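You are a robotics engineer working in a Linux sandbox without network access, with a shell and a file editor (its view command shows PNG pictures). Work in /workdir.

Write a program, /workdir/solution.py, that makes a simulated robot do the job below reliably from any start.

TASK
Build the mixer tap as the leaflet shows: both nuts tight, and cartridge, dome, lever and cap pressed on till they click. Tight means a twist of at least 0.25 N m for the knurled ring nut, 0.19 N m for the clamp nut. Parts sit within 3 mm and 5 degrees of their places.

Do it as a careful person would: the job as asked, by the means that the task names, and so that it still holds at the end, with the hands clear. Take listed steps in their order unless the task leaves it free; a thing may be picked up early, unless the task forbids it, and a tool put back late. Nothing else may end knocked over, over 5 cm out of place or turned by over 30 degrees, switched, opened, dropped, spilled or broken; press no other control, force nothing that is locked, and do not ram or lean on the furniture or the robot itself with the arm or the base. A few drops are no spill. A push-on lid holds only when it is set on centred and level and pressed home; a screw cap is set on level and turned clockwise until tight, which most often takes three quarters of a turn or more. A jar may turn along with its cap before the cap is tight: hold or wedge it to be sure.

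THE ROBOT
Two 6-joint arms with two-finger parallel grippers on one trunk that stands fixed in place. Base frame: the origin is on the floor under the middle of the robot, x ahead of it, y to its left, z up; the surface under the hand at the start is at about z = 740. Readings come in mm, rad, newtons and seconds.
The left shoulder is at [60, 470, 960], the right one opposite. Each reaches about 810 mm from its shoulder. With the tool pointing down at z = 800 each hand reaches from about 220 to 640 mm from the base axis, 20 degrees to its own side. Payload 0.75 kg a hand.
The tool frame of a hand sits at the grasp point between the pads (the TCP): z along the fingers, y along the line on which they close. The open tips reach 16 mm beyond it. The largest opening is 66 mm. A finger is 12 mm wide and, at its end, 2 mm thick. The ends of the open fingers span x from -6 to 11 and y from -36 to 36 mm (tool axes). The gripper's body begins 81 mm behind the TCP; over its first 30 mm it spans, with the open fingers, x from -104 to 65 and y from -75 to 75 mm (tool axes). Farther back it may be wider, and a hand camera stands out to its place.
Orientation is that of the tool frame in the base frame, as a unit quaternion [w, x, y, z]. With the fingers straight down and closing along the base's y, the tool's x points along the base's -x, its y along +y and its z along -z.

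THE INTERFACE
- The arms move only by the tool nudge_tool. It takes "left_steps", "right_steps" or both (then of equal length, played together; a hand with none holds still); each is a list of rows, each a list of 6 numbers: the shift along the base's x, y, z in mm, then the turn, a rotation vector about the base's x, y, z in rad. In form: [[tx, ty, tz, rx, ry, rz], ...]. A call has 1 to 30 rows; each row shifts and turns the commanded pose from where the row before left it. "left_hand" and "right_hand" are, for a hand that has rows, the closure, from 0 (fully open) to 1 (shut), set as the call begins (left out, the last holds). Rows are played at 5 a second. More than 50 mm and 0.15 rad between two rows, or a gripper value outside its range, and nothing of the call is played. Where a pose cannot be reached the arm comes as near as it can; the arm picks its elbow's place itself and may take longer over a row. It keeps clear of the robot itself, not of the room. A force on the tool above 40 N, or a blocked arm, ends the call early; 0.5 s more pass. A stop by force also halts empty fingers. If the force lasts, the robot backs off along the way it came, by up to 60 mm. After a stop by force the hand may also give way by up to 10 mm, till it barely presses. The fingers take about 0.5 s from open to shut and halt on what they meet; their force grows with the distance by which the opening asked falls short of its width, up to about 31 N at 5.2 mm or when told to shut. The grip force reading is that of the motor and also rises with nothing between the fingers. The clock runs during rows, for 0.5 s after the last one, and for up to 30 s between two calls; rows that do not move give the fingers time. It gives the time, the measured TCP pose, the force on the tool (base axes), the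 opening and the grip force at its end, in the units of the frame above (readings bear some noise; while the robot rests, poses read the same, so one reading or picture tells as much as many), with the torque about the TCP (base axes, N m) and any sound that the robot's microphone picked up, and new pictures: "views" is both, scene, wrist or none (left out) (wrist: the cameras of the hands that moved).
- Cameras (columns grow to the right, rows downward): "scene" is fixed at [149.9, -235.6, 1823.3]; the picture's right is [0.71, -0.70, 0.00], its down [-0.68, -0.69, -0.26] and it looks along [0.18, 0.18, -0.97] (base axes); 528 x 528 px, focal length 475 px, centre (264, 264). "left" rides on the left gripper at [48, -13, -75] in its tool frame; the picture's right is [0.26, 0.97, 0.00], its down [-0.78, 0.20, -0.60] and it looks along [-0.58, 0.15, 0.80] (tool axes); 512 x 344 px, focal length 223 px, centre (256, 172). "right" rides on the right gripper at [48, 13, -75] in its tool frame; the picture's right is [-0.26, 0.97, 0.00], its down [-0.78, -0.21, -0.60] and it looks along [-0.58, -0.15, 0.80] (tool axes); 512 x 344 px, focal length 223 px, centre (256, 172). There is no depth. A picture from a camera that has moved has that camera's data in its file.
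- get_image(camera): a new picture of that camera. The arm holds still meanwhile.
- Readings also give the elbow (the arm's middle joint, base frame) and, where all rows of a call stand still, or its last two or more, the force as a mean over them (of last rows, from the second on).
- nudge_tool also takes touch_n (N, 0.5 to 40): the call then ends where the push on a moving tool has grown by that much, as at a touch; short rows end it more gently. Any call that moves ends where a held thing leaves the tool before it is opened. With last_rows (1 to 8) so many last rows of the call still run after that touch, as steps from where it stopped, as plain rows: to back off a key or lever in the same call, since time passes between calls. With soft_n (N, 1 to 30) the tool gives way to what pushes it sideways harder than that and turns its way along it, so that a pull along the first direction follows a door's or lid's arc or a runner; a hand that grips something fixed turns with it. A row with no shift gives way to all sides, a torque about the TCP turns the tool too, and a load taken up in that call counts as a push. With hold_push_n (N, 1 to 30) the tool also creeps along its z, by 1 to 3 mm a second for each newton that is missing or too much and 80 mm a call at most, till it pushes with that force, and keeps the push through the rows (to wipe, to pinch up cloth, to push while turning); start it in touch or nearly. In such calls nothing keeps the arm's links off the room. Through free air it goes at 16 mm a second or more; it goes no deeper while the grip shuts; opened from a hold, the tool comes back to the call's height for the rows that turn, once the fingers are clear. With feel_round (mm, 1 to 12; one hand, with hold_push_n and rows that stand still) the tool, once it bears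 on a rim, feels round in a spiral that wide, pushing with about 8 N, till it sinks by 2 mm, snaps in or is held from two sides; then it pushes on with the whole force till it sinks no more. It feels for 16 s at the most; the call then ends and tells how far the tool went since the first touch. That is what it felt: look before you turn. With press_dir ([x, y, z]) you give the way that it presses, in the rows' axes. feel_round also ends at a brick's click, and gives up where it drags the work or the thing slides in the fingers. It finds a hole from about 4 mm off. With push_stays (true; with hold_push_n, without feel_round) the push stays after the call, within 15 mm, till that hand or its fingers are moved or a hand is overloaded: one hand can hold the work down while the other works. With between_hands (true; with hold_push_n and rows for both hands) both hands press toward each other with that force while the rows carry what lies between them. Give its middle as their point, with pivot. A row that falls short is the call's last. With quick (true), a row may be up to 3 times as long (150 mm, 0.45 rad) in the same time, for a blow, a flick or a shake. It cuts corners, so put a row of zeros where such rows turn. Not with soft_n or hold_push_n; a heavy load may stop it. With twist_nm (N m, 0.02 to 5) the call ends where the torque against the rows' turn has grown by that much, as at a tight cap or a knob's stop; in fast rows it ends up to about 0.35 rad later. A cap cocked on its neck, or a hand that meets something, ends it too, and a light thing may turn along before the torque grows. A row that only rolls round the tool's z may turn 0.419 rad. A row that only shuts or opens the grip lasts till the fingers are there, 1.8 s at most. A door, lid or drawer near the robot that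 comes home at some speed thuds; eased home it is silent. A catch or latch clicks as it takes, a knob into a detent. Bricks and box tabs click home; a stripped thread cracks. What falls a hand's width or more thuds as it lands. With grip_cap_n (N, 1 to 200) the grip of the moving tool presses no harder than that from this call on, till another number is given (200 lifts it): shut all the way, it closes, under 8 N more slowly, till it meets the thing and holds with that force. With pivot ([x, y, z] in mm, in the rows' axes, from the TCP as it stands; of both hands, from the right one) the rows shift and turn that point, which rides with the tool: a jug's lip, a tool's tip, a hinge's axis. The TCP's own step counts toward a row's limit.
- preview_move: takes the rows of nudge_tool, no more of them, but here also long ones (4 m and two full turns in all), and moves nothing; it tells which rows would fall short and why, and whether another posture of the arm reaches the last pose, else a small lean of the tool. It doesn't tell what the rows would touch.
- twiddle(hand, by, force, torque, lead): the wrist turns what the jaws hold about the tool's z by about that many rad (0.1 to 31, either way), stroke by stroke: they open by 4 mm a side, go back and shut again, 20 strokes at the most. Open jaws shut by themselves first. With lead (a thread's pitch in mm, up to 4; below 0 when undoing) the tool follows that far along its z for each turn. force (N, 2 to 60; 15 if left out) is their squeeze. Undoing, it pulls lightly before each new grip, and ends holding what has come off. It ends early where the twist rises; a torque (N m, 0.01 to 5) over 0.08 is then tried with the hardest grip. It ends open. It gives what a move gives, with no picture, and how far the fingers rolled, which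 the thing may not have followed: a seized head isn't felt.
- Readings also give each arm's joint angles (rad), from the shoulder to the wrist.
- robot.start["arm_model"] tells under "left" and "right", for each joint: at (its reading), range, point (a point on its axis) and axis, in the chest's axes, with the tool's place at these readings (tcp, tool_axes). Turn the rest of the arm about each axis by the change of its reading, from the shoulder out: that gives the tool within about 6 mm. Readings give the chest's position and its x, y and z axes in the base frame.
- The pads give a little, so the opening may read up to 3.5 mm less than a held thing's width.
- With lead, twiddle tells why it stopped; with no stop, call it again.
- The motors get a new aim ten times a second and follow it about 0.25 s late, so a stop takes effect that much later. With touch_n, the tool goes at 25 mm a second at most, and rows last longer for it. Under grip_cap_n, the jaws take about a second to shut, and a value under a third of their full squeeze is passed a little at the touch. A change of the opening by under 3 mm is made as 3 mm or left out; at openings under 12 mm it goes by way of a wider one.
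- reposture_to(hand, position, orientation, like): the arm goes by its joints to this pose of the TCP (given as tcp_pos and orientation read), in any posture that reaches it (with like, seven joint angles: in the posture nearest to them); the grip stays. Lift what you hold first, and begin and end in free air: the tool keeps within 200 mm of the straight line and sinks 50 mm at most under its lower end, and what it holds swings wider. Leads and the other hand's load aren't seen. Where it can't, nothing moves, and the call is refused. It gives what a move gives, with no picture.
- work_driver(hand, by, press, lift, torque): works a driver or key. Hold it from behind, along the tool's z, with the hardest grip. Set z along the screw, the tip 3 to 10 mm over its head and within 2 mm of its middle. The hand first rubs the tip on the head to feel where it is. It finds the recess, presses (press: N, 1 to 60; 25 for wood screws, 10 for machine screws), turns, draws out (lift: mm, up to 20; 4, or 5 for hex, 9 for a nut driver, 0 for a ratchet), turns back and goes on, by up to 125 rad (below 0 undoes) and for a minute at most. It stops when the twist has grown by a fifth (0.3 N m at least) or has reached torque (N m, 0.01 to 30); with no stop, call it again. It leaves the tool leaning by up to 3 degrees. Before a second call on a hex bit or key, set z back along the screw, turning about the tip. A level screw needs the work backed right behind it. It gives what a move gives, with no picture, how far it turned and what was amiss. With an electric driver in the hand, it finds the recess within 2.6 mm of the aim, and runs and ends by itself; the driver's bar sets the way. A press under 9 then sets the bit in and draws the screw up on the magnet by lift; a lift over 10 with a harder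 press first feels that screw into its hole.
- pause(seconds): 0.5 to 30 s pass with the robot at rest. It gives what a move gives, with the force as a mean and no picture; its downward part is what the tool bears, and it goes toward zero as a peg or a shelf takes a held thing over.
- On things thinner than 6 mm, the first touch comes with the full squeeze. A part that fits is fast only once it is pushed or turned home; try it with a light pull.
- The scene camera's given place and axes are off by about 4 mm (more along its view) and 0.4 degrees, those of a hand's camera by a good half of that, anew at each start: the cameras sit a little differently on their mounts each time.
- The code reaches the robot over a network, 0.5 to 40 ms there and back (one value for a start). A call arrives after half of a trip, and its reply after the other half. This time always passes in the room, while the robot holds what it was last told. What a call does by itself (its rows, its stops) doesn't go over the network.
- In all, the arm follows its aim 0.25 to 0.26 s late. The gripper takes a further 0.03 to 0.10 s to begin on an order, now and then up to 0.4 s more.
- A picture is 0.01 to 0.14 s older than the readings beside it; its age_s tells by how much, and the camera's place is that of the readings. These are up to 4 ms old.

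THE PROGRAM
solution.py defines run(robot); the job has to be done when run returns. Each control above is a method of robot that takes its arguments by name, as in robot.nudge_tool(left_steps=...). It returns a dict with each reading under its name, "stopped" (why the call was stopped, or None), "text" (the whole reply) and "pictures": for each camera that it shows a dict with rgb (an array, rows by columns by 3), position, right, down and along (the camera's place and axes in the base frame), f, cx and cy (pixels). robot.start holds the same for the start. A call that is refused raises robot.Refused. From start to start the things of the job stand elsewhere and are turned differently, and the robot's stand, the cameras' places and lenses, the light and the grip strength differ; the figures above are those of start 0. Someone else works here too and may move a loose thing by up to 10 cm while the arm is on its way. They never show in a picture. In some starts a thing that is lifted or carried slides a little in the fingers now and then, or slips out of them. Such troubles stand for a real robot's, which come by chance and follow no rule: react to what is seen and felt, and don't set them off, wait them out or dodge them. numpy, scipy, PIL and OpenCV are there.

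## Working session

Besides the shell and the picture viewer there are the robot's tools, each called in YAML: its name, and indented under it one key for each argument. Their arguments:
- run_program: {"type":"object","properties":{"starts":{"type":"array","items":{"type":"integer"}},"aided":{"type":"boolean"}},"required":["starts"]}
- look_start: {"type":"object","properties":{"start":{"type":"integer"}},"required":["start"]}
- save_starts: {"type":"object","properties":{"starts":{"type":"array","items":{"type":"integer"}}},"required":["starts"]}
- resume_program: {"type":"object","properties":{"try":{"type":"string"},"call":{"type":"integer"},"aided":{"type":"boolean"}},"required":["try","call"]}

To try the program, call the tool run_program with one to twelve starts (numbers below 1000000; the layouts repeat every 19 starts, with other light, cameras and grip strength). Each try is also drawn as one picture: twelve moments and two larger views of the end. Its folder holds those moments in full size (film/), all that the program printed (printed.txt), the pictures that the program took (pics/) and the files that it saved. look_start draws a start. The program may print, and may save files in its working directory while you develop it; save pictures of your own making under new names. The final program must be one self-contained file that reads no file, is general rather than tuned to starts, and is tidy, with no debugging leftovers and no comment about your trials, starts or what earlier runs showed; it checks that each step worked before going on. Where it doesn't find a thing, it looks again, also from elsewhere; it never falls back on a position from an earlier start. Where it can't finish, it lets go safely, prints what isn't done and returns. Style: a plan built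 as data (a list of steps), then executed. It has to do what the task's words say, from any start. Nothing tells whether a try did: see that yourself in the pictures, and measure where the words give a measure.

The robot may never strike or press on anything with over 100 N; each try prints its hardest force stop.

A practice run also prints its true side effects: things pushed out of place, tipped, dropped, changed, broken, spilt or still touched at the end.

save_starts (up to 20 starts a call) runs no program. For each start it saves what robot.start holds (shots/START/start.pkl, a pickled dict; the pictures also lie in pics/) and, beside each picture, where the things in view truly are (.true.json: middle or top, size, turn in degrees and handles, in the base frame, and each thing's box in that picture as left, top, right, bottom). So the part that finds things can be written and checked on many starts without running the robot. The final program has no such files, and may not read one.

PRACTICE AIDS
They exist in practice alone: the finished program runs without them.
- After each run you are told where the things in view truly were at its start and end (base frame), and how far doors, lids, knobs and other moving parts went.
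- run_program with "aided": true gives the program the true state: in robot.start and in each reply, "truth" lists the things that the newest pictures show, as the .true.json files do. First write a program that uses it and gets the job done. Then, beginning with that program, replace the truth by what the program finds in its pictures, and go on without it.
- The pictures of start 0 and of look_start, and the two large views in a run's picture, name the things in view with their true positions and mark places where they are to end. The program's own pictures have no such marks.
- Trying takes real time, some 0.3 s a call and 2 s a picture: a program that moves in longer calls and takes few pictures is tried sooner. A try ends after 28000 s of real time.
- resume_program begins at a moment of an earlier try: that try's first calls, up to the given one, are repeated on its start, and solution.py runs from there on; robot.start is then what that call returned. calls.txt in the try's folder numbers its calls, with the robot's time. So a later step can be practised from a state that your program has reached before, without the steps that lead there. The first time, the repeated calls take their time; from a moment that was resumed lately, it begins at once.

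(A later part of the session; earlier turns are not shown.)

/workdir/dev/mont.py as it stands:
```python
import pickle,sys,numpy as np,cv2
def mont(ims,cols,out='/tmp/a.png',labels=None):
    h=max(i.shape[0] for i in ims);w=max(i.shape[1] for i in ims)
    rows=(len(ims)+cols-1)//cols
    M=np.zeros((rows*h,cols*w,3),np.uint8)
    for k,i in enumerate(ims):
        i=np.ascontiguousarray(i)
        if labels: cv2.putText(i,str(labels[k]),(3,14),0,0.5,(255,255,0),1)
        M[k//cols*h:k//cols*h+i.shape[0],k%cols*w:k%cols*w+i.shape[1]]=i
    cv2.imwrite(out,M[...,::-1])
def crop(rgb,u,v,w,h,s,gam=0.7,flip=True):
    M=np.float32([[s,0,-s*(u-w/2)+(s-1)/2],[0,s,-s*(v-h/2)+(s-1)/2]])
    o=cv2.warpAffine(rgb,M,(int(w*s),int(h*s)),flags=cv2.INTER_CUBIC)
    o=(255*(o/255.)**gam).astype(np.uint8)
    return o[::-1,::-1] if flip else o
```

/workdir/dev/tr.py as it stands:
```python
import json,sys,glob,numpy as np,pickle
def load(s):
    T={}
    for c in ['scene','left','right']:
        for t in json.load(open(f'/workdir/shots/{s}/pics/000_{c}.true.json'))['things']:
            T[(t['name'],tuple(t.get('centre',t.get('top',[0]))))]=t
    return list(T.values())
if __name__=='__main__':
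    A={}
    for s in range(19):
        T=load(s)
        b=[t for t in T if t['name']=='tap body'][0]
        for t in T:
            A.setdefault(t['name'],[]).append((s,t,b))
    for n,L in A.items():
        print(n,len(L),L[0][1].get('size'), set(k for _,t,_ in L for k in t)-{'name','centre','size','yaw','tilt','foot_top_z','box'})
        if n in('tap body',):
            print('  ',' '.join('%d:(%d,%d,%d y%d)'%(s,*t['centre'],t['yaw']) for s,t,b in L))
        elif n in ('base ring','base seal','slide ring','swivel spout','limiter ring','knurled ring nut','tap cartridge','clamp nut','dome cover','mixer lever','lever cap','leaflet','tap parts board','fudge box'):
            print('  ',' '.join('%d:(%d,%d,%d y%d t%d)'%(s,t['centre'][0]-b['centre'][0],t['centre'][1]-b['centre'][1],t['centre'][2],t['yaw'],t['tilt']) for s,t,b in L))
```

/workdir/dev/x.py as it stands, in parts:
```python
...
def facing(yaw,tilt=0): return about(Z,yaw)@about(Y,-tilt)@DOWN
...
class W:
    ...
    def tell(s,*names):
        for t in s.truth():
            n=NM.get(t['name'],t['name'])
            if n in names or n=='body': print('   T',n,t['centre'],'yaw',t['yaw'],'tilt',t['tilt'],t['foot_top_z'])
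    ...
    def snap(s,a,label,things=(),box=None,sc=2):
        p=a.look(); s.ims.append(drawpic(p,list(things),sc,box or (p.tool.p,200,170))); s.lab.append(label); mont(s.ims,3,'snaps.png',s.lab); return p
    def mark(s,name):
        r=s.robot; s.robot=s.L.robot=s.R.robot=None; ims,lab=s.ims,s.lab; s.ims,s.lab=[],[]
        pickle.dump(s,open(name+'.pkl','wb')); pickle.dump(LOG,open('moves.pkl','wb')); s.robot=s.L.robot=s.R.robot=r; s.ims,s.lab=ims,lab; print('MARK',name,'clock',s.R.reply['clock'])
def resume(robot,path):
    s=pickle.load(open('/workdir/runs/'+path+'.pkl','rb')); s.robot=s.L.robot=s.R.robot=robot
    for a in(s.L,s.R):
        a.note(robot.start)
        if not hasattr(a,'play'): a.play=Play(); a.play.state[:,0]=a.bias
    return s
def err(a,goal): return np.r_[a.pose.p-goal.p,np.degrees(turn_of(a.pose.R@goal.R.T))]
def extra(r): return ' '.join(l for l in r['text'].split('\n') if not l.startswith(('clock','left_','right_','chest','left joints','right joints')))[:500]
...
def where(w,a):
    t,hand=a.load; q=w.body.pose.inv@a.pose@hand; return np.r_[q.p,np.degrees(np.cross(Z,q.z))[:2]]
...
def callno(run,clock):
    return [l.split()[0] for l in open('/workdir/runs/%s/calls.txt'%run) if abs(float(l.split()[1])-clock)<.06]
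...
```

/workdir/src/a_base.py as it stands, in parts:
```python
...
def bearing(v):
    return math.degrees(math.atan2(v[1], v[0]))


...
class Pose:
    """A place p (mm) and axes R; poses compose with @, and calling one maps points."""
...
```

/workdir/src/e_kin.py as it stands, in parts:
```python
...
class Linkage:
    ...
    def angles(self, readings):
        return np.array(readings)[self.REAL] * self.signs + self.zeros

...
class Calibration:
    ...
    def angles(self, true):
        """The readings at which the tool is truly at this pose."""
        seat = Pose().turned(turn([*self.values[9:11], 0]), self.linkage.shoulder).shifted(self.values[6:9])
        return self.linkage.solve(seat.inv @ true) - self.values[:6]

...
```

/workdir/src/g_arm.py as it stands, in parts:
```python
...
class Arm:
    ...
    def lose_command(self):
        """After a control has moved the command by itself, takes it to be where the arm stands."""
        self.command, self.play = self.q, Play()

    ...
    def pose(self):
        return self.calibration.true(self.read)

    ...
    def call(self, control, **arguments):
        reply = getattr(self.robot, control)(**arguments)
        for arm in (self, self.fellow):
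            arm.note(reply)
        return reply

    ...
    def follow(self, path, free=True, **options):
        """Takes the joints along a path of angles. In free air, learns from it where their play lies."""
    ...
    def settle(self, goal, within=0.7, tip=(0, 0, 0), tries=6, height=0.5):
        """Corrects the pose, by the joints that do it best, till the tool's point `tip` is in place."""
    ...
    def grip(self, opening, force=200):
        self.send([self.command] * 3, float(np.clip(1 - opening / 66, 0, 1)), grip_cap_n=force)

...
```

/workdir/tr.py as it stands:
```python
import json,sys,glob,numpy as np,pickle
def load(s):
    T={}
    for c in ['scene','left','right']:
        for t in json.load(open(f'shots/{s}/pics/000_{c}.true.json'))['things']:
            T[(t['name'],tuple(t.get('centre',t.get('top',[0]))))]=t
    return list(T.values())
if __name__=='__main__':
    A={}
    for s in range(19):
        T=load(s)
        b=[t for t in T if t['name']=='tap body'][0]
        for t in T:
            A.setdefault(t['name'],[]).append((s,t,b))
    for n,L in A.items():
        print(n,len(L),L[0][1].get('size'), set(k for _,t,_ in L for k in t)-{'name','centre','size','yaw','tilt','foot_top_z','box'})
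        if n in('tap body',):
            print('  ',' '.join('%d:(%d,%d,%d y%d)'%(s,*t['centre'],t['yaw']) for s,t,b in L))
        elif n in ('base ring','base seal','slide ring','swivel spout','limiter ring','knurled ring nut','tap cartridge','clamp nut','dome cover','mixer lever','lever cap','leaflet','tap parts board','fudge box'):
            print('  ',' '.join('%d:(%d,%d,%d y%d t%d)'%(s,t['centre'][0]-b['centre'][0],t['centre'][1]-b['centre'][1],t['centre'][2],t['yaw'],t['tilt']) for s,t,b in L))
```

```bash
cd /workdir; cat src/g_arm.py dev/x.py dev/src.py
```

```text
# ---------------------------------------------------------------- the arms

class Play:
    """By how much each joint's command must lead it to move it: a bias, plus or minus a play. Learnt on the way."""

    WIDTH = np.radians([0.12, 0.7, 0.3, 0.12, 0.05, 0.1])
    SAG = np.radians([0.15, 0.8, 0.6, 0.3, 0.3, 0.15])      # how far the bias may change over a long move
    SLIP = math.radians(0.14)                                # how far from its aim a joint may stick

    def __init__(self):
        self.state = np.c_[np.zeros(6), self.WIDTH]
        self.doubt = np.array([np.diag([sag ** 2, (width / 4) ** 2]) for sag, width in zip(self.SAG, self.WIDTH)])

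    def lead(self, way):
        return self.state[:, 0] + way * self.state[:, 1]

    def learn(self, lead, way, went, travel):
        share = min(travel + 0.01, 1)
        self.doubt[:, 0, 0] += self.SAG ** 2 * share * 0.5
        self.doubt[:, 1, 1] += (self.WIDTH / 4) ** 2 * share * 0.5
        for joint in range(6):
            side = way[joint] if went[joint] else np.sign(lead[joint] - self.state[joint, 0])
            slope = np.array([1, side])
            surprise = lead[joint] - slope @ self.state[joint]
            if went[joint] or surprise * side > 0:
                spread = self.doubt[joint] @ slope
                gain = spread / (slope @ spread + self.SLIP ** 2)
                self.state[joint] += gain * surprise
                self.doubt[joint] -= np.outer(gain, spread)
        self.state[:, 1] = np.clip(self.state[:, 1], self.WIDTH * 0.4, self.WIDTH * 1.7)


class Arm:
    """One arm. Poses are true poses of its TCP, angles are readings. Its commands are made joint by joint."""

    NOTCH = math.radians(0.088)     # the finest step of a joint's command

    def __init__(self, robot, hand):
        self.robot, self.hand, self.fellow = robot, hand, None
        self.linkage = Linkage(robot.start["arm_model"][hand], np.array(robot.start["chest position"]))
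        self.calibration = Calibration(self.linkage)
        self.load = None    # the part in the hand, and its pose in the tool frame
        self.note(robot.start)
        self.lose_command()

    def note(self, reply):
        w, x, y, z = reply[self.hand + "_orientation"]
        self.read = Pose(reply[self.hand + "_tcp_pos"], Rotation.from_quat([x, y, z, w]).as_matrix())
        self.q = self.linkage.solve(self.read)
        self.opening, self.reply = reply[self.hand + "_gripper_width"], reply
        self.force = np.array(reply[self.hand + "_wrist_force"])

    def lose_command(self):
        """After a control has moved the command by itself, takes it to be where the arm stands."""
        self.command, self.play = self.q, Play()

    @property
    def pose(self):
        return self.calibration.true(self.read)

    def reaches(self, pose, spare=8.0):
        q = self.calibration.angles(pose)
        inside = np.all((q > self.linkage.limits[0] + 0.1) & (q < self.linkage.limits[1] - 0.1)) and q[4] > 0.2
        return inside and self.linkage.stretch(self.linkage.chain(q)[2]) > spare

    def call(self, control, **arguments):
        reply = getattr(self.robot, control)(**arguments)
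        for arm in (self, self.fellow):
            arm.note(reply)
        return reply

    def send(self, commands, closure=None, **options):
        """Plays joint commands, one a row. Returns why they were cut short, or None."""
        rows, last = [], self.linkage.chain(self.command)[2]
        for command in commands:
            pose = self.linkage.chain(command)[2]
            row = offset(pose, last)
            parts = int(max(norm(row[:3]) / 49, norm(row[3:]) / 0.148)) + 1
            rows, last = rows + [(row / parts).tolist()] * parts, pose
        if closure is not None:
            options[self.hand + "_hand"] = closure
        for first in range(0, len(rows), 30):
            stopped = self.call("nudge_tool", **{self.hand + "_steps": rows[first:first + 30]}, **options)["stopped"]
            if stopped:
                self.lose_command()
                return stopped
        self.command = commands[-1]
        return None

    def follow(self, path, free=True, **options):
        """Takes the joints along a path of angles. In free air, learns from it where their play lies."""
        start, last, since, lead, way, commands = self.q, self.q, self.q, self.command - self.q, np.zeros(6), []
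        for q in path:
            moves = abs(q - last) > self.NOTCH * 0.8
            since = np.where(moves & (np.sign(q - last) != way), last, since)
            way, last = np.where(moves, np.sign(q - last), way), np.where(moves, q, last)
            lead = np.where(moves, self.play.lead(way), lead)
            commands.append(last + lead)
        stopped = self.send(commands + commands[-1:], **options)
        if free and not stopped:
            went = way * (self.q - since) > self.NOTCH
            self.play.learn(self.command - self.q, way, went, norm((self.q - start)[1:5]))
            LOG.append((self.hand, self.command, self.q, way, went, path[-1], start, len(path)))
        return stopped

    def line(self, goal, pace, start=None):
        """The angles along a straight way to a pose, with rows of at most `pace` mm."""
        start = self.pose if start is None else start
        distance, degrees = start.gap(goal)
        count = int(max(distance, degrees * 4) / pace) + 1
        return [self.calibration.angles(start.toward(goal, (k + 1) / count)) for k in range(count)]

    def sweep(self, goal, start=None):
        """The angles along a way to a pose on which each joint turns evenly."""
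        start, end = self.q if start is None else start, self.calibration.angles(goal)
        count = int(np.max(abs(end - start) / [0.07, 0.08, 0.08, 0.12, 0.12, 0.13])) + 2
        return list(np.linspace(start, end, count + 1)[1:])

    def slopes(self, tip):
        """How a point of the tool shifts, and the tool turns, with each joint."""
        slopes = self.linkage.jacobian(self.q + self.calibration.values[:6])
        slopes[:3] += np.cross(slopes[3:].T, self.pose.R @ tip).T
        return slopes

    def settle(self, goal, within=0.7, tip=(0, 0, 0), tries=6, height=0.5):
        """Corrects the pose, by the joints that do it best, till the tool's point `tip` is in place."""
        weights = np.r_[1, 1, height, 40, 40, 20]
        for _ in range(tries):
            pose = self.pose
            miss = np.r_[goal(tip) - pose(tip), turn_of(goal.R @ pose.R.T)] * weights
            if norm(miss[:3]) < within and norm(miss[3:]) < within * 1.2 or self.force[2] > 11:
                break
            slopes, options = self.slopes(tip) * weights[:, None], []
            for used in itertools.product((0, 1), repeat=6):
                step = np.linalg.lstsq(slopes * used, miss, rcond=None)[0]
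                options.append((norm(slopes @ step - miss) ** 2 + ((slopes * used * Play.SLIP) ** 2).sum(), step))
            self.follow([self.q + min(options[1:], key=lambda option: option[0])[1]])

    def move(self, goal, pace=25.0, within=None, tip=(0, 0, 0), **options):
        if self.follow(self.line(goal, pace), **options):
            raise Trouble(f"the {self.hand} arm was stopped: {self.reply['stopped']}")
        if within:
            self.settle(goal, within, tip)

    def wiggle(self, first, last, tip=(0, 0, 0)):
        """Leads the tool's tip twice round, by the wrist alone, on a radius that goes from first to last (mm)."""
        wrist = np.linalg.pinv(self.slopes(tip)[[0, 1, 5], 3:])
        turns = np.arange(1, 15) * (2 * np.pi / 7.4) + np.random.uniform(0, 2 * np.pi)
        circle = np.linspace(first, last, len(turns))[:, None] * np.c_[np.cos(turns), np.sin(turns), 0 * turns]
        return self.send([self.command + np.r_[0, 0, 0, wrist @ shift] for shift in circle] + [self.command] * 2)

    def grip(self, opening, force=200):
        self.send([self.command] * 3, float(np.clip(1 - opening / 66, 0, 1)), grip_cap_n=force)

    def look(self):
        self.send([self.command], views="wrist")
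        picture = Picture(self.reply["pictures"][self.hand])
        picture.read, picture.angles = self.read, self.q
        self.calibration.place(picture)
        picture.mask_fingers(picture.tool, self.opening)
        return picture
"""dev harness for aided mechanics experiments"""
import sys,pickle,os,time; sys.path.insert(0,'/workdir/dev')
import src; src.load(globals(),'g')
from mont import *
LOG=[]
np.set_printoptions(precision=2,suppress=True,linewidth=200)
NM={'tap body':'body','swivel spout':'spout','knurled ring nut':'ring nut','tap cartridge':'cartridge','dome cover':'dome','mixer lever':'lever','lever cap':'cap'}
def facing(yaw,tilt=0): return about(Z,yaw)@about(Y,-tilt)@DOWN
def azim(arm,p): return bearing(np.asarray(p)-arm.linkage.shoulder)
def drawpic(p,things,s=2,box=None):
    im=np.ascontiguousarray(cv2.resize((255*(p.rgb/255.)**.7).astype(np.uint8),None,fx=s,fy=s,interpolation=cv2.INTER_CUBIC))
    for t in things:
        for u in p.expect(t,things)[1]: cv2.circle(im,tuple(np.round((u+.5)*s-.5).astype(int)),0,(0,255,0),-1)
    if box is not None:
        u=np.round(p.project(np.array(box[0],float))*s).astype(int); w,h=box[1]*s//2,box[2]*s//2
        im=np.pad(im,((h,h),(w,w),(0,0))); u=np.clip(u,0,[512*s,344*s]); im=im[u[1]:u[1]+2*h,u[0]:u[0]+2*w]
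    return im[::-1,::-1]
class W:
    def __init__(s,robot):
        s.robot=robot; s.n=0
        s.arms={h:Arm(robot,h) for h in HANDS}; s.L,s.R=s.arms.values(); s.L.fellow,s.R.fellow=s.R,s.L; s.ims=[]; s.lab=[]
    def truth(s):
        r=s.robot.get_image(camera='scene'); return [t for t in r['truth'] if 'size' in t]
    def tell(s,*names):
        for t in s.truth():
            n=NM.get(t['name'],t['name'])
            if n in names or n=='body': print('   T',n,t['centre'],'yaw',t['yaw'],'tilt',t['tilt'],t['foot_top_z'])
    def setup(s):
        for a,sg in((s.L,1),(s.R,-1)): a.follow(a.sweep(Pose([250,450*sg,1050],DOWN)))
        T=s.truth(); T+=[t for t in s.robot.start['truth'] if 'size' in t and not any(u['name']==t['name'] and norm(np.subtract(u['centre'],t['centre']))<5 for u in T)]; b=np.array([t for t in T if t['name']=='tap body'][0]['centre'])
        s.board=Thing('board',BOARD,Pose([b[0]-25,b[1],756])); s.T={}
        for t in T:
            n=NM.get(t['name'],t['name'])
            if n not in SHAPES or t['tilt']: continue
            c=np.array(t['centre']); R=about(Z,t['yaw']+90)
            if n=='spout': c=c+R@[86,0,0]
            if n=='lever': c=c+R@[44,0,0]
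            s.T[n+('2' if n in s.T else '')]=Thing(n,SHAPES[n],Pose([c[0],c[1],t['foot_top_z'][0]],R))
        s.body=s.T['body']
        for a,sg in((s.L,1),(s.R,-1)):
            pics=[]
            for x,y,yaw,tilt in ((0,170,0,-10),(0,320,40,0),(-30,290,90,-10),(150,250,-10,10),(0,200,-90,-10),(25,0,-45,0),(-120,120,-60,-20),(-20,-100,-70,25)):
                R=facing(yaw*sg,tilt); ray=R@about(Y,-20)@Z; aim=s.board.pose([x,y*sg,0])
                pose=Pose(aim-ray*260/-ray[2]-R@[48,0,-75],R)
                if not a.reaches(pose) or pose.p[2]<925 or pose.p[0]>b[0]+70: print('skip',x,y,pose.p); continue
                a.follow(a.sweep(pose)); pics.append(a.look())
            a.follow(a.sweep(Pose([250,450*sg,1050],DOWN)))
            t0=time.process_time(); rails=[t for t in s.T.values() if t.name in('slide ring','base seal')]
            rough_calibration(a.calibration,pics,[s.board,s.body]); print(np.degrees(a.calibration.values[3:6]))
            calibrate(a.calibration,pics,[s.board,s.body],[],(16,12,8,6))
            g=calibrate(a.calibration,pics,[s.board],list(s.T.values()),(4,3,2,2)); v=a.calibration.values
            print(a.hand,'fit %.2f'%g,np.degrees(v[:6]),v[6:9],np.degrees(v[9:11]),v[11:14],np.degrees(v[14:]),'cpu %.1f'%(time.process_time()-t0),'body',s.body.pose.p)
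            mont([drawpic(p,[s.board]+list(s.T.values()),1) for p in pics],3,a.hand+'_survey.png')
    def snap(s,a,label,things=(),box=None,sc=2):
        p=a.look(); s.ims.append(drawpic(p,list(things),sc,box or (p.tool.p,200,170))); s.lab.append(label); mont(s.ims,3,'snaps.png',s.lab); return p
    def mark(s,name):
        r=s.robot; s.robot=s.L.robot=s.R.robot=None; ims,lab=s.ims,s.lab; s.ims,s.lab=[],[]
        pickle.dump(s,open(name+'.pkl','wb')); pickle.dump(LOG,open('moves.pkl','wb')); s.robot=s.L.robot=s.R.robot=r; s.ims,s.lab=ims,lab; print('MARK',name,'clock',s.R.reply['clock'])
def resume(robot,path):
    s=pickle.load(open('/workdir/runs/'+path+'.pkl','rb')); s.robot=s.L.robot=s.R.robot=robot
    for a in(s.L,s.R):
        a.note(robot.start)
        if not hasattr(a,'play'): a.play=Play(); a.play.state[:,0]=a.bias
    return s
def err(a,goal): return np.r_[a.pose.p-goal.p,np.degrees(turn_of(a.pose.R@goal.R.T))]
def extra(r): return ' '.join(l for l in r['text'].split('\n') if not l.startswith(('clock','left_','right_','chest','left joints','right joints')))[:500]
def state(a,tag=''):
    r=a.reply; h=a.hand; print(tag,'p',a.pose.p,'tilt',np.degrees(np.cross(-Z,a.pose.z))[:2],'F',r.get(h+'_mean force',r[h+'_wrist_force']),'w',a.opening,'g',r[h+'_finger_force'],extra(r))

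def up(p,d): return p.shifted([0,0,d])
def goto(a,g,safe=935):
    p=a.pose
    if p.p[2]<safe-5: a.move(up(p,safe-p.p[2]))
    a.follow(a.sweep(up(g,max(0,safe-g.p[2]))))
    if g.p[2]<safe: a.move(g)
def pick(w,a,t,tips,yaw,force,tilt=0,width=66,off=(0,0,0)):
    """tips: height of the finger tips over the part's foot"""
    R=facing(yaw,tilt); g=Pose(t.pose(np.array(off)+[0,0,tips])-16*R[:,2],R); goto(a,up(g,45)); a.grip(width); a.settle(up(g,45),1.5)
    p=a.look(); old=t.pose; s=fit(t,[p],(3,3,.3,.2,.2,3),others=[w.board]); print('refit',t.name,'%.2f'%s,t.pose.p-old.p)
    g=Pose(t.pose(np.array(off)+[0,0,tips])-16*R[:,2],R); a.move(g,8,1.0); print(' at',err(a,g)); hand=a.pose.inv@t.pose
    a.grip(0,force); a.grip(0,force); state(a,' gripped'); hand.p[1]=0; a.load=(t,hand); a.move(up(g,30),8); state(a,' lifted')
    t.pose=a.pose@hand; p=w.snap(a,'held '+t.name,[t]); s=fit(t,[p],(1.5,1.5,1.5,3,3,3)); h2=p.tool.inv@t.pose; print(' inhand %.2f'%s,hand.p,h2.p,np.degrees(turn_of(h2.R@hand.R.T)))
def tool_for(w,a,z,yaw):
    t,hand=a.load; axis=hand.z; R0=facing(yaw,0); R=swing(R0@axis,Z)@R0
    return Pose(w.body.pose([0,0,z])-R@hand.p,R)
def seebody(w,a):
    p=a.look(); old=w.body.pose; s=fit(w.body,[p],(5,5,.2,.1,.1,4),others=[a.load[0]] if a.load else []); print('body %.2f'%s,w.body.pose.p,np.degrees(turn_of(w.body.pose.R))[2])
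def pick(w,a,t,tips,yaw,force,tilt=0,width=66,off=(0,0,0),shut=0,snap=True):
    R=facing(yaw,tilt); G=lambda:Pose(t.pose(np.array(off)+[0,0,tips])-16*R[:,2],R); g=G(); goto(a,up(g,45)); a.grip(width)
    p=a.look(); old=t.pose; s=fit(t,[p],(3,3,.3,.2,.2,3),others=[w.board]); 
    g=G(); a.move(up(g,20),8); a.move(up(g,9),6); a.settle(up(g,9),1,height=.1); a.move(g,5); a.settle(g,1.2); e=err(a,g); hand=a.pose.inv@t.pose
    a.grip(shut,force); a.grip(shut,force); hand.p[1]=-np.dot(t.pose.R@off,R[:,1]); a.load=(t,hand); w0=a.opening; a.move(up(g,30),8)
    t.pose=a.pose@hand; p=w.snap(a,'held '+t.name,[t]) if snap else a.look(); s2=fit(t,[p],(1.5,1.5,1.5,3,3,3)); h2=p.tool.inv@t.pose
    print('pick',t.name,'fit %.2f'%s,'err',e[:3],'w',w0,a.opening,'g',a.reply[a.hand+'_finger_force'],'inhand %.2f'%s2,h2.p-hand.p,np.degrees(turn_of(h2.R@hand.R.T)))
    if s2>.4: a.load=(t,h2)
def put(w,a,p,yaw):
    t,hand=a.load; R0=facing(yaw,0); R=swing(R0@hand.z,Z)@R0; g=Pose(np.array(p)-R@hand.p,R); goto(a,up(g,20)); a.settle(up(g,20),1.5); a.move(g,5); t.pose=Pose([*(a.pose@hand).p[:2],p[2]]); a.grip(66); a.load=None; a.move(up(g,50))
def park(a): goto(a,Pose([250,450*np.sign(a.linkage.shoulder[1]),1050],DOWN))
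def feel(a,r=3,push=10,d=(0,0,-1),rows=3):
    k=dict(feel_round=r) if r else {}
    a.call('nudge_tool',**{a.hand+'_steps':[[0]*6]*rows},hold_push_n=push,press_dir=list(d),**k); a.lose_command(); state(a,'   feel')
def where(w,a):
    t,hand=a.load; q=w.body.pose.inv@a.pose@hand; return np.r_[q.p,np.degrees(np.cross(Z,q.z))[:2]]
def descend(w,a,zs,yaw,pace=2):
    for z in zs:
        g=tool_for(w,a,z,yaw); a.follow(a.line(g,pace),free=False); print('   z',z,where(w,a),a.reply[a.hand+'_wrist_force'])
        if err(a,g)[2]>2.5: return False
    return True
def over(w,a,z,yaw):
    goto(a,tool_for(w,a,z+12,yaw)); seebody(w,a); g=tool_for(w,a,z,yaw); a.move(g,5); a.settle(g,.7,a.load[1].p,height=.25); print('   over',where(w,a))
def callno(run,clock):
    return [l.split()[0] for l in open('/workdir/runs/%s/calls.txt'%run) if abs(float(l.split()[1])-clock)<.06]
def thread(w,a,yaw,stages,pace=4):
    """stages: (aim z, z that shows it has passed)"""
    for z,need in stages:
        g=tool_for(w,a,z,yaw); a.follow(a.line(g,pace),free=False); print('    z',z,where(w,a),a.force)
        for r in ((1,3),(2,4),(3,6)):
            if where(w,a)[2]>need: a.wiggle(*r,a.load[1].p); print('      wig',r,where(w,a),a.force,extra(a.reply)[:80] if 'click' in a.reply['text'] else '')
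        if where(w,a)[2]>need: return False
    return True
def release(w,a,rise=60,width=66):
    t,hand=a.load; t.pose=a.pose@hand; a.grip(width); a.load=None; a.move(up(a.pose,rise),10)
def lower(w,a,z,pace=6):
    g=up(a.pose,z-where(w,a)[2]); a.follow(a.line(g,pace),free=False); print('    low',z,where(w,a),a.force)
def inhand(w,a,spread=(2,1,2,4,4,3)):
    t,hand=a.load; p=a.look(); t.pose=p.tool@hand; s=fit(t,[p],spread,(8,6,4,3,2),others=[w.body]); h2=p.tool.inv@t.pose; print('   inhand %.2f'%s,h2.p-hand.p,np.degrees(turn_of(h2.R@hand.R.T)))
    if s>.35: a.load=(t,h2)
def relay(w,t,p,tips,yaw):
    L=w.L; pick(w,L,t,tips,yaw,200,snap=False); put(w,L,p,-60); park(L)
import glob
def load(g,upto='z'):
    for f in sorted(glob.glob('/workdir/src/[a-z]_*.py')):
        if f.split('/')[-1][0]<=upto: exec(compile(open(f).read(),f,'exec'),g)
```

```bash
cd /workdir; tail -n 22 runs/017_start12/calls.txt | cut -c1-200; tail -n 30 runs/017_start12/printed.txt | cut -c1-220; python3 tr.py | head -60
```

```text
331 489.3 s nudge_tool
332 490.2 s nudge_tool
333 491.2 s nudge_tool
334 492.1 s nudge_tool
335 493.0 s nudge_tool
336 493.9 s nudge_tool
337 495.5 s nudge_tool
338 499.2 s nudge_tool
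339 500.9 s nudge_tool
340 501.7 s nudge_tool
341 501.8 s get_image
342 503.5 s nudge_tool
343 505.2 s nudge_tool
344 506.9 s nudge_tool
345 508.7 s nudge_tool
346 510.4 s nudge_tool
347 512.1 s nudge_tool
348 513.9 s nudge_tool
349 515.6 s nudge_tool
350 517.3 s nudge_tool
351 518.1 s nudge_tool
352 518.1 s get_image
    z 120 [ -0.29  -0.23 121.04  -0.09   0.56] [1.6 1.8 2.9]
    z 104 [  0.07  -0.09 105.1   -0.1    0.56] [2.1 1.5 4.4]
    low 97 [ 0.24  0.16 97.68 -0.11  0.55] [-0.1 -1.1  3.3]
   T slide ring [441.0, -99.0, 790.0] yaw -79.0 tilt 0 [787.0, 794.0]
   T slide ring [441.0, -99.0, 854.0] yaw -166.0 tilt 2 [849.0, 858.0]
   T body [441.0, -99.0, 820.0] yaw -90.0 tilt 0 [756.0, 884.0]
pick ring nut fit 0.62 err [ 0.35 -0.23  0.22] w 54.9 54.9 g 33.1 inhand 0.62 [ 0.46  0.14 -0.35] [-0.27 -1.12  0.  ]
pick ring nut fit 0.27 err [ 0.27  0.22 -0.04] w 54.0 54.0 g 32.9 inhand 0.33 [ 0.59 -0.49 -0.11] [-0.72  0.27 -0.1 ]
body 0.52 [441.23 -99.19 756.24] 0.009605831375259609
   over [ -1.06   0.52 134.41   0.42   1.01]
MARK m9 clock 493.9
    z 120 [  0.96  -1.36 127.59  -0.01   0.25] [-2.  -1.5  1.7]
      wig (1, 3) [ -0.12   0.77 123.75   0.24   0.46] [-7.  -6.1 -1. ] 
    z 104 [  0.65   0.07 111.71   0.21   0.22] [-1.4 -1.1  2.9]
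   T ring nut [441.0, -99.0, 873.0] yaw 115.0 tilt 1 [867.0, 880.0]
   T body [441.0, -99.0, 820.0] yaw -90.0 tilt 0 [756.0, 884.0]
MARK m10 clock 501.7
   tw q5 -95.2 lead 0.94 z 106.15 F [1.7 2.4 1.4] M [-0.15, -0.06, 0.06] w 54.0 
   tw q5 -65.6 lead 1.30 z 105.76 F [10.5 10.1  5.3] M [-0.45, 0.57, 0.0] w 54.0 
   tw q5 -34.8 lead 0.53 z 105.53 F [ 9.8 10.9  6. ] M [-0.04, 0.8, 0.01] w 54.0 
   tw q5 -4.4 lead 0.14 z 105.36 F [6.5 5.2 2.1] M [0.13, 0.21, 0.02] w 54.0 
   tw q5 25.5 lead 0.19 z 105.32 F [3.3 3.4 0.9] M [-0.27, -0.1, 0.03] w 54.0 
   tw q5 56.0 lead -0.35 z 105.38 F [ 3.5  1.9 -3.2] M [-0.17, 0.04, 0.09] w 54.0 
   tw q5 86.3 lead -0.57 z 105.57 F [-1.9 -3.1 -2.7] M [-0.19, 0.26, 0.05] w 54.0 
   tw q5 115.9 lead -0.20 z 105.46 F [-4.3 -5.  -3.4] M [0.03, 0.25, 0.08] w 54.0 
   tw q5 145.9 lead -0.20 z 105.37 F [-2.8 -2.8 -3.8] M [0.28, 0.33, 0.09] w 54.0 
   T spout [355.0, -99.0, 823.0] yaw -90.0 tilt 2 [789.0, 857.0]
   T ring nut [441.0, -99.0, 866.0] yaw -155.0 tilt 0 [860.0, 872.0]
   T body [441.0, -99.0, 820.0] yaw -90.0 tilt 0 [756.0, 884.0]
MARK m11 clock 518.1
base seal 19 [56.0, 56.0, 5.0] set()
   0:(-75,125,765 y-90 t0) 1:(-75,125,765 y-90 t0) 2:(-75,125,765 y-90 t0) 3:(-75,125,765 y-90 t0) 4:(-75,125,765 y-90 t0) 5:(-75,125,765 y-90 t0) 6:(-75,125,765 y-90 t0) 7:(-75,125,765 y-90 t0) 8:(-75,125,765 y-90 t0) 9:(-75,125,765 y-90 t0) 10:(-75,125,765 y-90 t0) 11:(-75,125,765 y-90 t0) 12:(-75,125,765 y-90 t0) 13:(-75,125,765 y-90 t0) 14:(-75,125,765 y-90 t0) 15:(-75,125,765 y-90 t0) 16:(-75,125,765 y-90 t0) 17:(-75,125,765 y-90 t0) 18:(-75,125,765 y-90 t0)
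base ring 19 [59.0, 59.0, 12.0] set()
   0:(-116,21,762 y146 t0) 1:(50,132,762 y-101 t0) 2:(25,125,762 y-90 t0) 3:(25,125,762 y-90 t0) 4:(25,125,762 y-90 t0) 5:(25,125,762 y-90 t0) 6:(-120,43,762 y152 t0) 7:(25,125,762 y-90 t0) 8:(25,125,762 y-90 t0) 9:(38,136,762 y172 t0) 10:(86,137,760 y89 t29) 11:(25,125,762 y-90 t0) 12:(25,125,762 y-90 t0) 13:(25,125,762 y-90 t0) 14:(74,135,762 y-175 t0) 15:(51,350,758 y-10 t26) 16:(25,125,762 y-90 t0) 17:(25,125,762 y-90 t0) 18:(25,125,762 y-90 t0)
slide ring 38 [55.0, 55.0, 7.0] set()
   0:(-75,210,766 y-90 t0) 0:(25,210,766 y-90 t0) 1:(-75,210,766 y-90 t0) 1:(25,210,766 y-90 t0) 2:(-75,210,766 y-90 t0) 2:(25,210,766 y-90 t0) 3:(-75,210,766 y-90 t0) 3:(25,210,766 y-90 t0) 4:(-75,210,766 y-90 t0) 4:(25,210,766 y-90 t0) 5:(-75,210,766 y-90 t0) 5:(25,210,766 y-90 t0) 6:(-75,210,766 y-90 t0) 6:(25,210,766 y-90 t0) 7:(-75,210,766 y-90 t0) 7:(25,210,766 y-90 t0) 8:(-75,210,766 y-90 t0) 8:(25,210,766 y-90 t0) 9:(-75,210,766 y-90 t0) 9:(25,210,766 y-90 t0) 10:(-75,210,766 y-90 t0) 10:(25,210,766 y-90 t0) 11:(-75,210,766 y-90 t0) 11:(25,210,766 y-90 t0) 12:(-75,210,766 y-90 t0) 12:(25,210,766 y-90 t0) 13:(-75,210,766 y-90 t0) 13:(25,210,766 y-90 t0) 14:(-75,210,766 y-90 t0) 14:(25,210,766 y-90 t0) 15:(-75,210,766 y-90 t0) 15:(25,210,766 y-90 t0) 16:(-75,210,766 y-90 t0) 16:(25,210,766 y-90 t0) 17:(-75,210,766 y-90 t0) 17:(25,210,766 y-90 t0) 18:(-75,210,766 y-90 t0) 18:(25,210,766 y-90 t0)
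swivel spout 19 [56.0, 228.0, 62.0] set()
   0:(139,-258,761 y88 t90) 1:(37,-201,787 y0 t0) 2:(129,-210,761 y80 t90) 3:(37,-201,787 y0 t0) 4:(37,-201,787 y0 t0) 5:(125,-230,761 y84 t90) 6:(62,-216,787 y-5 t0) 7:(37,-201,787 y0 t0) 8:(37,-201,787 y0 t0) 9:(37,-201,787 y0 t0) 10:(37,-201,787 y0 t0) 11:(71,-270,772 y5 t14) 12:(37,-201,787 y0 t0) 13:(37,-201,787 y0 t0) 14:(37,-201,787 y0 t0) 15:(37,-201,787 y0 t0) 16:(37,-201,787 y0 t0) 17:(37,-201,787 y0 t0) 18:(37,-201,787 y0 t0)
limiter ring 19 [32.0, 32.0, 8.0] set()
   0:(-55,-120,760 y-84 t0) 1:(-124,64,760 y70 t0) 2:(-136,-75,755 y-112 t52) 3:(-136,-136,755 y-83 t53) 4:(-145,42,752 y-60 t32) 5:(-98,11,760 y125 t0) 6:(-33,-255,760 y-28 t0) 7:(-119,-30,760 y43 t0) 8:(-145,-43,752 y100 t31) 9:(-93,-115,760 y-90 t0) 10:(-109,29,760 y-131 t0) 11:(-107,-15,760 y-65 t0) 12:(-119,-58,760 y12 t0) 13:(-30,-334,760 y136 t0) 14:(-109,46,760 y156 t0) 15:(-129,-41,760 y-78 t0) 16:(-119,-22,760 y135 t0) 17:(-97,18,760 y86 t0) 18:(-135,-45,755 y10 t54)
knurled ring nut 19 [56.0, 56.0, 12.0] set()
   0:(-128,328,757 y123 t25) 1:(-113,297,762 y-55 t0) 2:(-124,328,758 y103 t27) 3:(-85,332,762 y97 t0) 4:(79,325,757 y75 t26) 5:(-87,335,762 y98 t0) 6:(-79,319,762 y71 t0) 7:(-127,339,756 y-168 t23) 8:(-115,319,762 y76 t0) 9:(-31,336,762 y41 t0) 10:(-59,346,760 y-146 t32) 11:(-75,345,760 y142 t33) 12:(-60,322,762 y35 t0) 13:(-99,320,762 y60 t0) 14:(-128,346,755 y49 t21) 15:(-125,288,762 y-92 t0) 16:(-134,298,760 y-132 t34) 17:(-141,332,755 y131 t21) 18:(-102,329,762 y-18 t0)
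tap cartridge 19 [35.0, 35.0, 69.0] set()
   0:(-33,-317,773 y178 t90) 1:(-121,-57,774 y23 t89) 2:(-30,-115,790 y-90 t0) 3:(-106,37,773 y-18 t90) 4:(-89,-29,774 y-3 t90) 5:(-94,-104,773 y-148 t90) 6:(-102,-44,774 y69 t89) 7:(-30,-115,790 y-90 t0) 8:(-104,32,774 y124 t89) 9:(-30,-115,790 y-90 t0) 10:(-111,-62,774 y-54 t89) 11:(-30,-115,790 y-90 t0) 12:(-117,7,773 y84 t90) 13:(-128,57,773 y-87 t90) 14:(-215,-78,758 y16 t90) 15:(-32,-135,773 y44 t90) 16:(-36,-319,773 y167 t90) 17:(-104,-152,773 y73 t90) 18:(-30,-115,790 y-90 t0)
clamp nut 19 [49.0, 49.0, 21.0] set()
   0:(-3,352,761 y111 t29) 1:(48,303,766 y-37 t0) 2:(13,317,766 y-47 t0) 3:(7,349,762 y-75 t35) 4:(-3,337,766 y87 t0) 5:(9,324,766 y-167 t0) 6:(70,290,766 y-81 t0) 7:(-45,307,766 y25 t0) 8:(40,351,762 y48 t32) 9:(74,346,760 y75 t25) 10:(64,286,766 y47 t0) 11:(51,286,766 y-45 t0) 12:(58,283,766 y157 t0) 13:(6,318,766 y29 t0) 14:(36,352,761 y-150 t31) 15:(-50,307,766 y179 t0) 16:(1,286,766 y85 t0) 17:(31,328,766 y77 t0) 18:(31,337,766 y-73 t0)
dome cover 19 [56.0, 56.0, 32.0] set()
   0:(-141,-68,768 y166 t32) 1:(-30,-190,772 y-90 t0) 2:(-30,-190,772 y-90 t0) 3:(-145,-35,767 y-46 t26) 4:(-30,-190,772 y-90 t0) 5:(11,-351,768 y82 t31) 6:(-30,-190,772 y-90 t0) 7:(-30,-190,772 y-90 t0) 8:(-30,-190,772 y-90 t0) 9:(-144,-44,767 y-118 t27) 10:(-30,-190,772 y-90 t0) 11:(-30,-190,772 y-90 t0) 12:(-30,-190,772 y-90 t0) 13:(-30,-190,772 y-90 t0) 14:(-30,-190,772 y-90 t0) 15:(-121,-117,772 y59 t0) 16:(-30,-190,772 y-90 t0) 17:(-30,-190,772 y-90 t0) 18:(-30,-190,772 y-90 t0)
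mixer lever 19 [44.0, 132.0, 27.0] set()
   0:(-93,-234,769 y0 t0) 1:(-133,-279,769 y-14 t0) 2:(-93,-234,769 y0 t0) 3:(-101,-271,769 y-36 t0) 4:(-93,-234,769 y0 t0) 5:(-144,-221,769 y-102 t0) 6:(-166,-161,755 y-157 t25) 7:(-93,-234,769 y0 t0) 8:(-93,-234,769 y0 t0) 9:(-93,-234,769 y0 t0) 10:(-93,-234,769 y0 t0) 11:(-154,-126,760 y-143 t24) 12:(-93,-234,769 y0 t0) 13:(-141,-302,769 y-134 t0) 14:(-135,-257,763 y18 t36) 15:(-145,-270,769 y-59 t0) 16:(-93,-234,769 y0 t0) 17:(-120,-255,769 y12 t0) 18:(-137,-211,769 y-158 t0)
lever cap 19 [24.0, 24.0, 11.0] set()
   0:(-140,-138,753 y-45 t53) 1:(-61,-260,761 y47 t0) 2:(-41,-334,761 y7 t0) 3:(-5,-362,745 y177 t180) 4:(-91,-330,761 y91 t0) 5:(-7,-136,761 y-170 t0) 6:(-77,-349,753 y-151 t54) 7:(25,-358,745 y-12 t180) 8:(-30,-321,761 y-13 t0) 9:(-64,-337,761 y123 t0) 10:(-33,-308,761 y-111 t0) 11:(-120,-305,761 y-134 t0) 12:(-30,-270,761 y-90 t0) 13:(-117,-28,761 y76 t0) 14:(36,-380,745 y177 t180) 15:(-50,-251,761 y-95 t0) 16:(-104,-137,761 y-86 t0) 17:(-20,-284,761 y72 t0) 18:(-96,-333,761 y-87 t0)
tap body 19 [150.0, 120.0, 128.0] set()
   0:(441,-49,820 y-90) 1:(491,-99,820 y-90) 2:(491,-99,820 y-90) 3:(491,-99,820 y-90) 4:(491,-99,820 y-90) 5:(391,-49,820 y-90) 6:(491,-49,820 y-90) 7:(491,-99,820 y-90) 8:(491,-99,820 y-90) 9:(441,1,820 y-90) 10:(491,-99,820 y-90) 11:(491,-49,820 y-90) 12:(441,-99,820 y-90) 13:(491,-49,820 y-90) 14:(491,-99,820 y-90) 15:(491,1,820 y-90) 16:(491,-49,820 y-90) 17:(491,-149,820 y-90) 18:(491,-49,820 y-90)
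tap parts board 18 [680.0, 210.0, 40.0] set()
   0:(-25,0,760 y-90 t0) 1:(-25,0,760 y-90 t0) 2:(-25,0,760 y-90 t0) 3:(-25,0,760 y-90 t0) 4:(-25,0,760 y-90 t0) 6:(-25,0,760 y-90 t0) 7:(-25,0,760 y-90 t0) 8:(-25,0,760 y-90 t0) 9:(-25,0,760 y-90 t0) 10:(-25,0,760 y-90 t0) 11:(-25,0,760 y-90 t0) 12:(-25,0,760 y-90 t0) 13:(-25,0,760 y-90 t0) 14:(-25,0,760 y-90 t0) 15:(-25,0,760 y-90 t0) 16:(-25,0,760 y-90 t0) 17:(-25,0,760 y-90 t0) 18:(-25,0,760 y-90 t0)
fudge box 7 [82.0, 42.0, 18.0] set()
   0:(5,-413,749 y-3 t0) 1:(5,-413,749 y-3 t0) 5:(5,-413,749 y-3 t0) 7:(5,-413,749 y-3 t0) 9:(5,-413,749 y-3 t0) 12:(5,-413,749 y-3 t0) 15:(5,-413,749 y-3 t0)
leaflet 5 [420.0, 193.0, 265.0] set()
   0:(296,-60,873 y-79 t0) 7:(206,-101,873 y-92 t0) 9:(285,-20,873 y-103 t0) 12:(229,-23,873 y-84 t0) 15:(258,-26,873 y-83 t0)
brown mailer left inner wall 2 None {'axis', 'shut_open', 'now', 'handles', 'pivot', 'moves'}
brown mailer left wall top 1 None {'axis', 'shut_open', 'now', 'pivot', 'moves'}
```

```bash
cd /workdir; cat > solution.py <<'EOF'
import sys; sys.path.insert(0,'/workdir/dev')
from x import *
def run(robot):
    w=resume(robot,'017_start12/m11'); a=w.R; L=w.L; T=w.T
    for k in range(4):
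        r=a.call('twiddle',hand='right',by=3.14,force=15,torque=0.32,lead=1.5); a.lose_command()
        print('q5 %.1f'%np.degrees(a.q[5]),'z %.2f'%where(w,a)[2],where(w,a),a.force,r['right_torque'],r['clock'],extra(r)); w.tell('ring nut','spout')
    w.snap(a,'nut'); w.mark('m12')
EOF
```

```text
(no output)
```

resume_program:
  try: "017_start12"
  call: 351
  aided: true

```text
start 12: the program ran to its end; ended at 775 s after 9 calls; force stops 0; side effects: none; picture: runs/018_start12/film.png
truly, at the start (base frame, mm): base seal middle [366.0, 26.0, 765.0], turned -90.0 degrees; base ring middle [466.0, 26.0, 762.0], turned -90.0 degrees; slide ring middle [366.0, 111.0, 766.0], turned -90.0 degrees; swivel spout middle [478.0, -300.0, 787.0], turned 0.0 degrees; slide ring middle [466.0, 111.0, 766.0], turned -90.0 degrees; limiter ring middle [322.0, -157.0, 760.0], turned 12.0 degrees; knurled ring nut middle [381.0, 223.0, 762.0], turned 35.0 degrees; tap cartridge middle [324.0, -92.0, 773.0], turned 84.0 degrees; clamp nut middle [499.0, 184.0, 766.0], turned 157.0 degrees; dome cover middle [411.0, -289.0, 772.0], turned -90.0 degrees; mixer lever middle [348.0, -333.0, 769.0], turned 0.0 degrees; lever cap middle [411.0, -369.0, 761.0], turned -90.0 degrees; tap body middle [441.0, -99.0, 820.0], turned -90.0 degrees; tap parts board middle [416.0, -99.0, 760.0], turned -90.0 degrees; leaflet middle [670.0, -122.0, 873.0], turned -84.0 degrees; fudge box middle [446.0, -512.0, 749.0], turned -3.0 degrees
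truly, at the end (base frame, mm): base seal middle [441.0, -99.0, 772.0], turned -45.0 degrees; base ring middle [441.0, -99.0, 781.0], turned -104.0 degrees; slide ring middle [441.0, -99.0, 790.0], turned -82.0 degrees; swivel spout middle [387.0, -32.0, 824.0], turned -141.0 degrees; slide ring middle [440.0, -100.0, 854.0], turned 131.0 degrees; limiter ring middle [322.0, -157.0, 760.0], turned 12.0 degrees; knurled ring nut middle [441.0, -99.0, 865.0], turned -59.0 degrees; tap cartridge middle [265.0, -78.0, 774.0], turned 161.0 degrees; clamp nut middle [499.0, 184.0, 766.0], turned 157.0 degrees; dome cover middle [411.0, -289.0, 772.0], turned -90.0 degrees; mixer lever middle [348.0, -333.0, 769.0], turned 0.0 degrees; lever cap middle [411.0, -369.0, 761.0], turned -90.0 degrees; tap body middle [441.0, -99.0, 820.0], turned -90.0 degrees; tap parts board middle [416.0, -99.0, 760.0], turned -90.0 degrees; leaflet middle [670.0, -122.0, 873.0], turned -84.0 degrees; cup divider middle [443.0, 534.0, 806.0], turned -90.0 degrees
truly, parts that move: brown mailer left inner wall turns from 90 (shut) to 0 (open) degrees: 0 at the start, 0 to 0 on the way, 0 at the end; brown mailer left wall top turns from 90 (shut) to 0 (open) degrees: 0 at the start, 0 to 0 on the way, 0 at the end
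q5 153.0 z 101.19 [  0.47  -0.15 101.19  -2.13   0.46] [-6.7 -6.2  2.6] [0.23, -0.15, 0.11] 568.2 stops so far: 3, the hardest at 59 N fingers rolled: 0.07 strokes: 3 stopped: the arm has no room for the strokes
   T spout [355.0, -99.0, 823.0] yaw -90.0 tilt 2 [789.0, 857.0]
   T ring nut [441.0, -99.0, 866.0] yaw -160.0 tilt 0 [860.0, 872.0]
   T body [441.0, -99.0, 820.0] yaw -90.0 tilt 0 [756.0, 884.0]
q5 175.4 z 101.26 [  4.56  -2.27 101.26  -1.9    0.96] [3.9 2.9 3. ] [-0.21, 0.16, 0.02] 636.2 stops so far: 3, the hardest at 59 N fingers rolled: 1.623 strokes: 4
   T spout [355.0, -99.0, 823.0] yaw -90.0 tilt 2 [789.0, 857.0]
   T ring nut [441.0, -99.0, 866.0] yaw 109.0 tilt 0 [860.0, 872.0]
   T body [441.0, -99.0, 820.0] yaw -90.0 tilt 0 [756.0, 884.0]
q5 123.6 z 87.88 [ 0.24 -3.39 87.88 -2.27  2.43] [-1.4 -1.9  2.1] [0.05, 0.0, 0.0] 705.0 stops so far: 3, the hardest at 59 N fingers rolled: 0.035 strokes: 3
   T spout [361.0, -66.0, 823.0] yaw -113.0 tilt 2 [789.0, 857.0]
   T ring nut [441.0, -99.0, 866.0] yaw 78.0 tilt 0 [860.0, 872.0]
   T body [441.0, -99.0, 820.0] yaw -90.0 tilt 0 [756.0, 884.0]
q5 175.2 z 92.80 [ 1.92 -3.02 92.8  -1.17  3.27] [-0.4  0.2  1.8] [-0.02, 0.09, -0.01] 774.0 stops so far: 3, the hardest at 59 N fingers rolled: 2.985 strokes: 5
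   T spout [387.0, -32.0, 824.0] yaw -141.0 tilt 1 [791.0, 856.0]
   T ring nut [441.0, -99.0, 865.0] yaw -59.0 tilt 0 [859.0, 871.0]
   T body [441.0, -99.0, 820.0] yaw -90.0 tilt 0 [756.0, 884.0]
MARK m12 clock 774.7
```

```bash
cd /workdir
cat >> dev/x.py <<'EOF'
def yawof(a): return bearing(-a.pose.R[:,0])
def stroke(w,a,ztip,force,y0,y1,step,tilt=0,names=('ring nut',),verbose=True,limit=9):
    """opens, goes to yaw y0, grips, turns clockwise to y1"""
    def P(y): R=facing(y,tilt); return Pose(w.body.pose([0,0,ztip])-16*R[:,2],R)
    def path(ya,yb,d=8): return [a.calibration.angles(P(y)) for y in np.linspace(ya,yb,int(abs(ya-yb)/d)+2)[1:]]
    a.grip(66); y=w.yaw; a.follow(path(y,y0)); a.settle(P(y0),.8,(0,0,12)); e=err(a,P(y0)); a.grip(0,force); a.grip(0,force)
    print('stroke err',e[:3],'w',a.opening,'g',a.reply['right_finger_force'],'M',a.reply['right_torque']); y=y0; out=[]
    while y>y1+1:
        st=a.follow(path(y,y-step),free=False); y-=step; w.yaw=y; r=a.reply
        out.append('%d:%.2f/%.1f'%(y,r['right_torque'][2],np.degrees(a.command[5]-a.q[5])))
        if extra(r).count(':')>1 or st: out.append(extra(r))
        if r['right_torque'][2]>limit: break
    print('  ',' '.join(out),'F',a.force); w.tell(*names)
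EOF
cat > solution.py <<'EOF'
import sys; sys.path.insert(0,'/workdir/dev')
from x import *
def run(robot):
    w=resume(robot,'017_start12/m11'); a=w.R; L=w.L; T=w.T
    w.yaw=-100; print(yawof(a))
    for k in range(3):
        stroke(w,a,105,12,170,-100,30); w.mark('m12_%d'%k)
    w.snap(a,'nut')
EOF
```

```text
(no output)
```

resume_program:
  try: "017_start12"
  call: 351
  aided: true

```text
start 12: the program ran to its end; ended at 614 s after 63 calls; force stops 0; side effects: mt keeper is still touched; picture: runs/019_start12/film.png
truly, at the start (base frame, mm): base seal middle [366.0, 26.0, 765.0], turned -90.0 degrees; base ring middle [466.0, 26.0, 762.0], turned -90.0 degrees; slide ring middle [366.0, 111.0, 766.0], turned -90.0 degrees; swivel spout middle [478.0, -300.0, 787.0], turned 0.0 degrees; slide ring middle [466.0, 111.0, 766.0], turned -90.0 degrees; limiter ring middle [322.0, -157.0, 760.0], turned 12.0 degrees; knurled ring nut middle [381.0, 223.0, 762.0], turned 35.0 degrees; tap cartridge middle [324.0, -92.0, 773.0], turned 84.0 degrees; clamp nut middle [499.0, 184.0, 766.0], turned 157.0 degrees; dome cover middle [411.0, -289.0, 772.0], turned -90.0 degrees; mixer lever middle [348.0, -333.0, 769.0], turned 0.0 degrees; lever cap middle [411.0, -369.0, 761.0], turned -90.0 degrees; tap body middle [441.0, -99.0, 820.0], turned -90.0 degrees; tap parts board middle [416.0, -99.0, 760.0], turned -90.0 degrees; leaflet middle [670.0, -122.0, 873.0], turned -84.0 degrees; fudge box middle [446.0, -512.0, 749.0], turned -3.0 degrees
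truly, at the end (base frame, mm): base seal middle [441.0, -99.0, 772.0], turned -45.0 degrees; base ring middle [441.0, -99.0, 781.0], turned -105.0 degrees; slide ring middle [441.0, -99.0, 790.0], turned -81.0 degrees; swivel spout middle [355.0, -97.0, 825.0], turned -92.0 degrees; slide ring middle [442.0, -99.0, 853.0], turned -169.0 degrees; limiter ring middle [322.0, -157.0, 760.0], turned 12.0 degrees; knurled ring nut middle [441.0, -99.0, 863.0], turned 115.0 degrees; tap cartridge middle [324.0, -88.0, 773.0], turned 85.0 degrees; clamp nut middle [499.0, 184.0, 766.0], turned 157.0 degrees; dome cover middle [411.0, -289.0, 772.0], turned -90.0 degrees; mixer lever middle [348.0, -333.0, 769.0], turned 0.0 degrees; lever cap middle [411.0, -369.0, 761.0], turned -90.0 degrees; tap body middle [441.0, -99.0, 820.0], turned -90.0 degrees; tap parts board middle [416.0, -99.0, 760.0], turned -90.0 degrees; leaflet middle [670.0, -122.0, 873.0], turned -84.0 degrees; cup divider middle [443.0, 534.0, 806.0], turned -90.0 degrees
-99.38125967997173
stroke err [-0.39 -0.06 -3.43] w 54.6 g 9.4 M [-0.13, 0.21, -0.03]
   140:0.05/1.2 110:0.06/1.3 80:0.04/1.1 50:0.03/0.5 20:0.04/-0.0 -10:0.07/-0.3 -40:0.05/-0.5 -70:0.10/-0.4 -100:0.12/-0.3 F [-11.6 -12.5  -0.9]
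   T ring nut [441.0, -99.0, 865.0] yaw -64.0 tilt 0 [859.0, 871.0]
   T body [441.0, -99.0, 820.0] yaw -90.0 tilt 0 [756.0, 884.0]
MARK m12_0 clock 550.0
stroke err [-0.17 -0.79 -2.05] w 54.6 g 10.0 M [-0.46, 0.17, 0.01]
   140:0.03/1.0 110:0.07/1.1 80:0.04/0.6 50:0.01/0.2 20:0.05/0.0 -10:0.06/-0.4 -40:0.07/-0.6 -70:0.13/-0.4 -100:0.07/-0.3 F [-12.5 -13.    0.5]
   T ring nut [441.0, -99.0, 864.0] yaw 25.0 tilt 0 [858.0, 870.0]
   T body [441.0, -99.0, 820.0] yaw -90.0 tilt 0 [756.0, 884.0]
MARK m12_1 clock 581.6
stroke err [-0.17 -0.09 -1.51] w 54.6 g 9.9 M [-0.32, 0.29, 0.0]
   140:0.09/1.4 110:0.08/1.1 80:0.02/0.8 50:0.04/0.2 20:-0.02/-0.0 -10:0.10/-0.3 -40:0.09/-0.7 -70:0.14/-0.4 -100:0.13/-0.0 F [-11.5 -11.    0. ]
   T ring nut [441.0, -99.0, 863.0] yaw 115.0 tilt 0 [857.0, 869.0]
   T body [441.0, -99.0, 820.0] yaw -90.0 tilt 0 [756.0, 884.0]
MARK m12_2 clock 613.3
```

```bash
cd /workdir; tail -n 4 runs/019_start12/calls.txt; cat > solution.py <<'EOF'
import sys; sys.path.insert(0,'/workdir/dev')
from x import *
def run(robot):
    w=resume(robot,'019_start12/m12_2'); a=w.R; L=w.L; T=w.T
    print(a.reply['text'])
    for k in range(2):
        stroke(w,a,107,12,170,-100,15,limit=.6); w.mark('m13_%d'%k)
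    w.snap(a,'nut')
EOF
python3 - <<'EOF'
import sys; sys.path.insert(0,'/workdir/dev')
from x import callno
print(callno('019_start12',613.3))
EOF
```

```text
411 611.7 s nudge_tool
412 613.3 s nudge_tool
413 613.3 s get_image
414 614.0 s nudge_tool
['412', '413']
```

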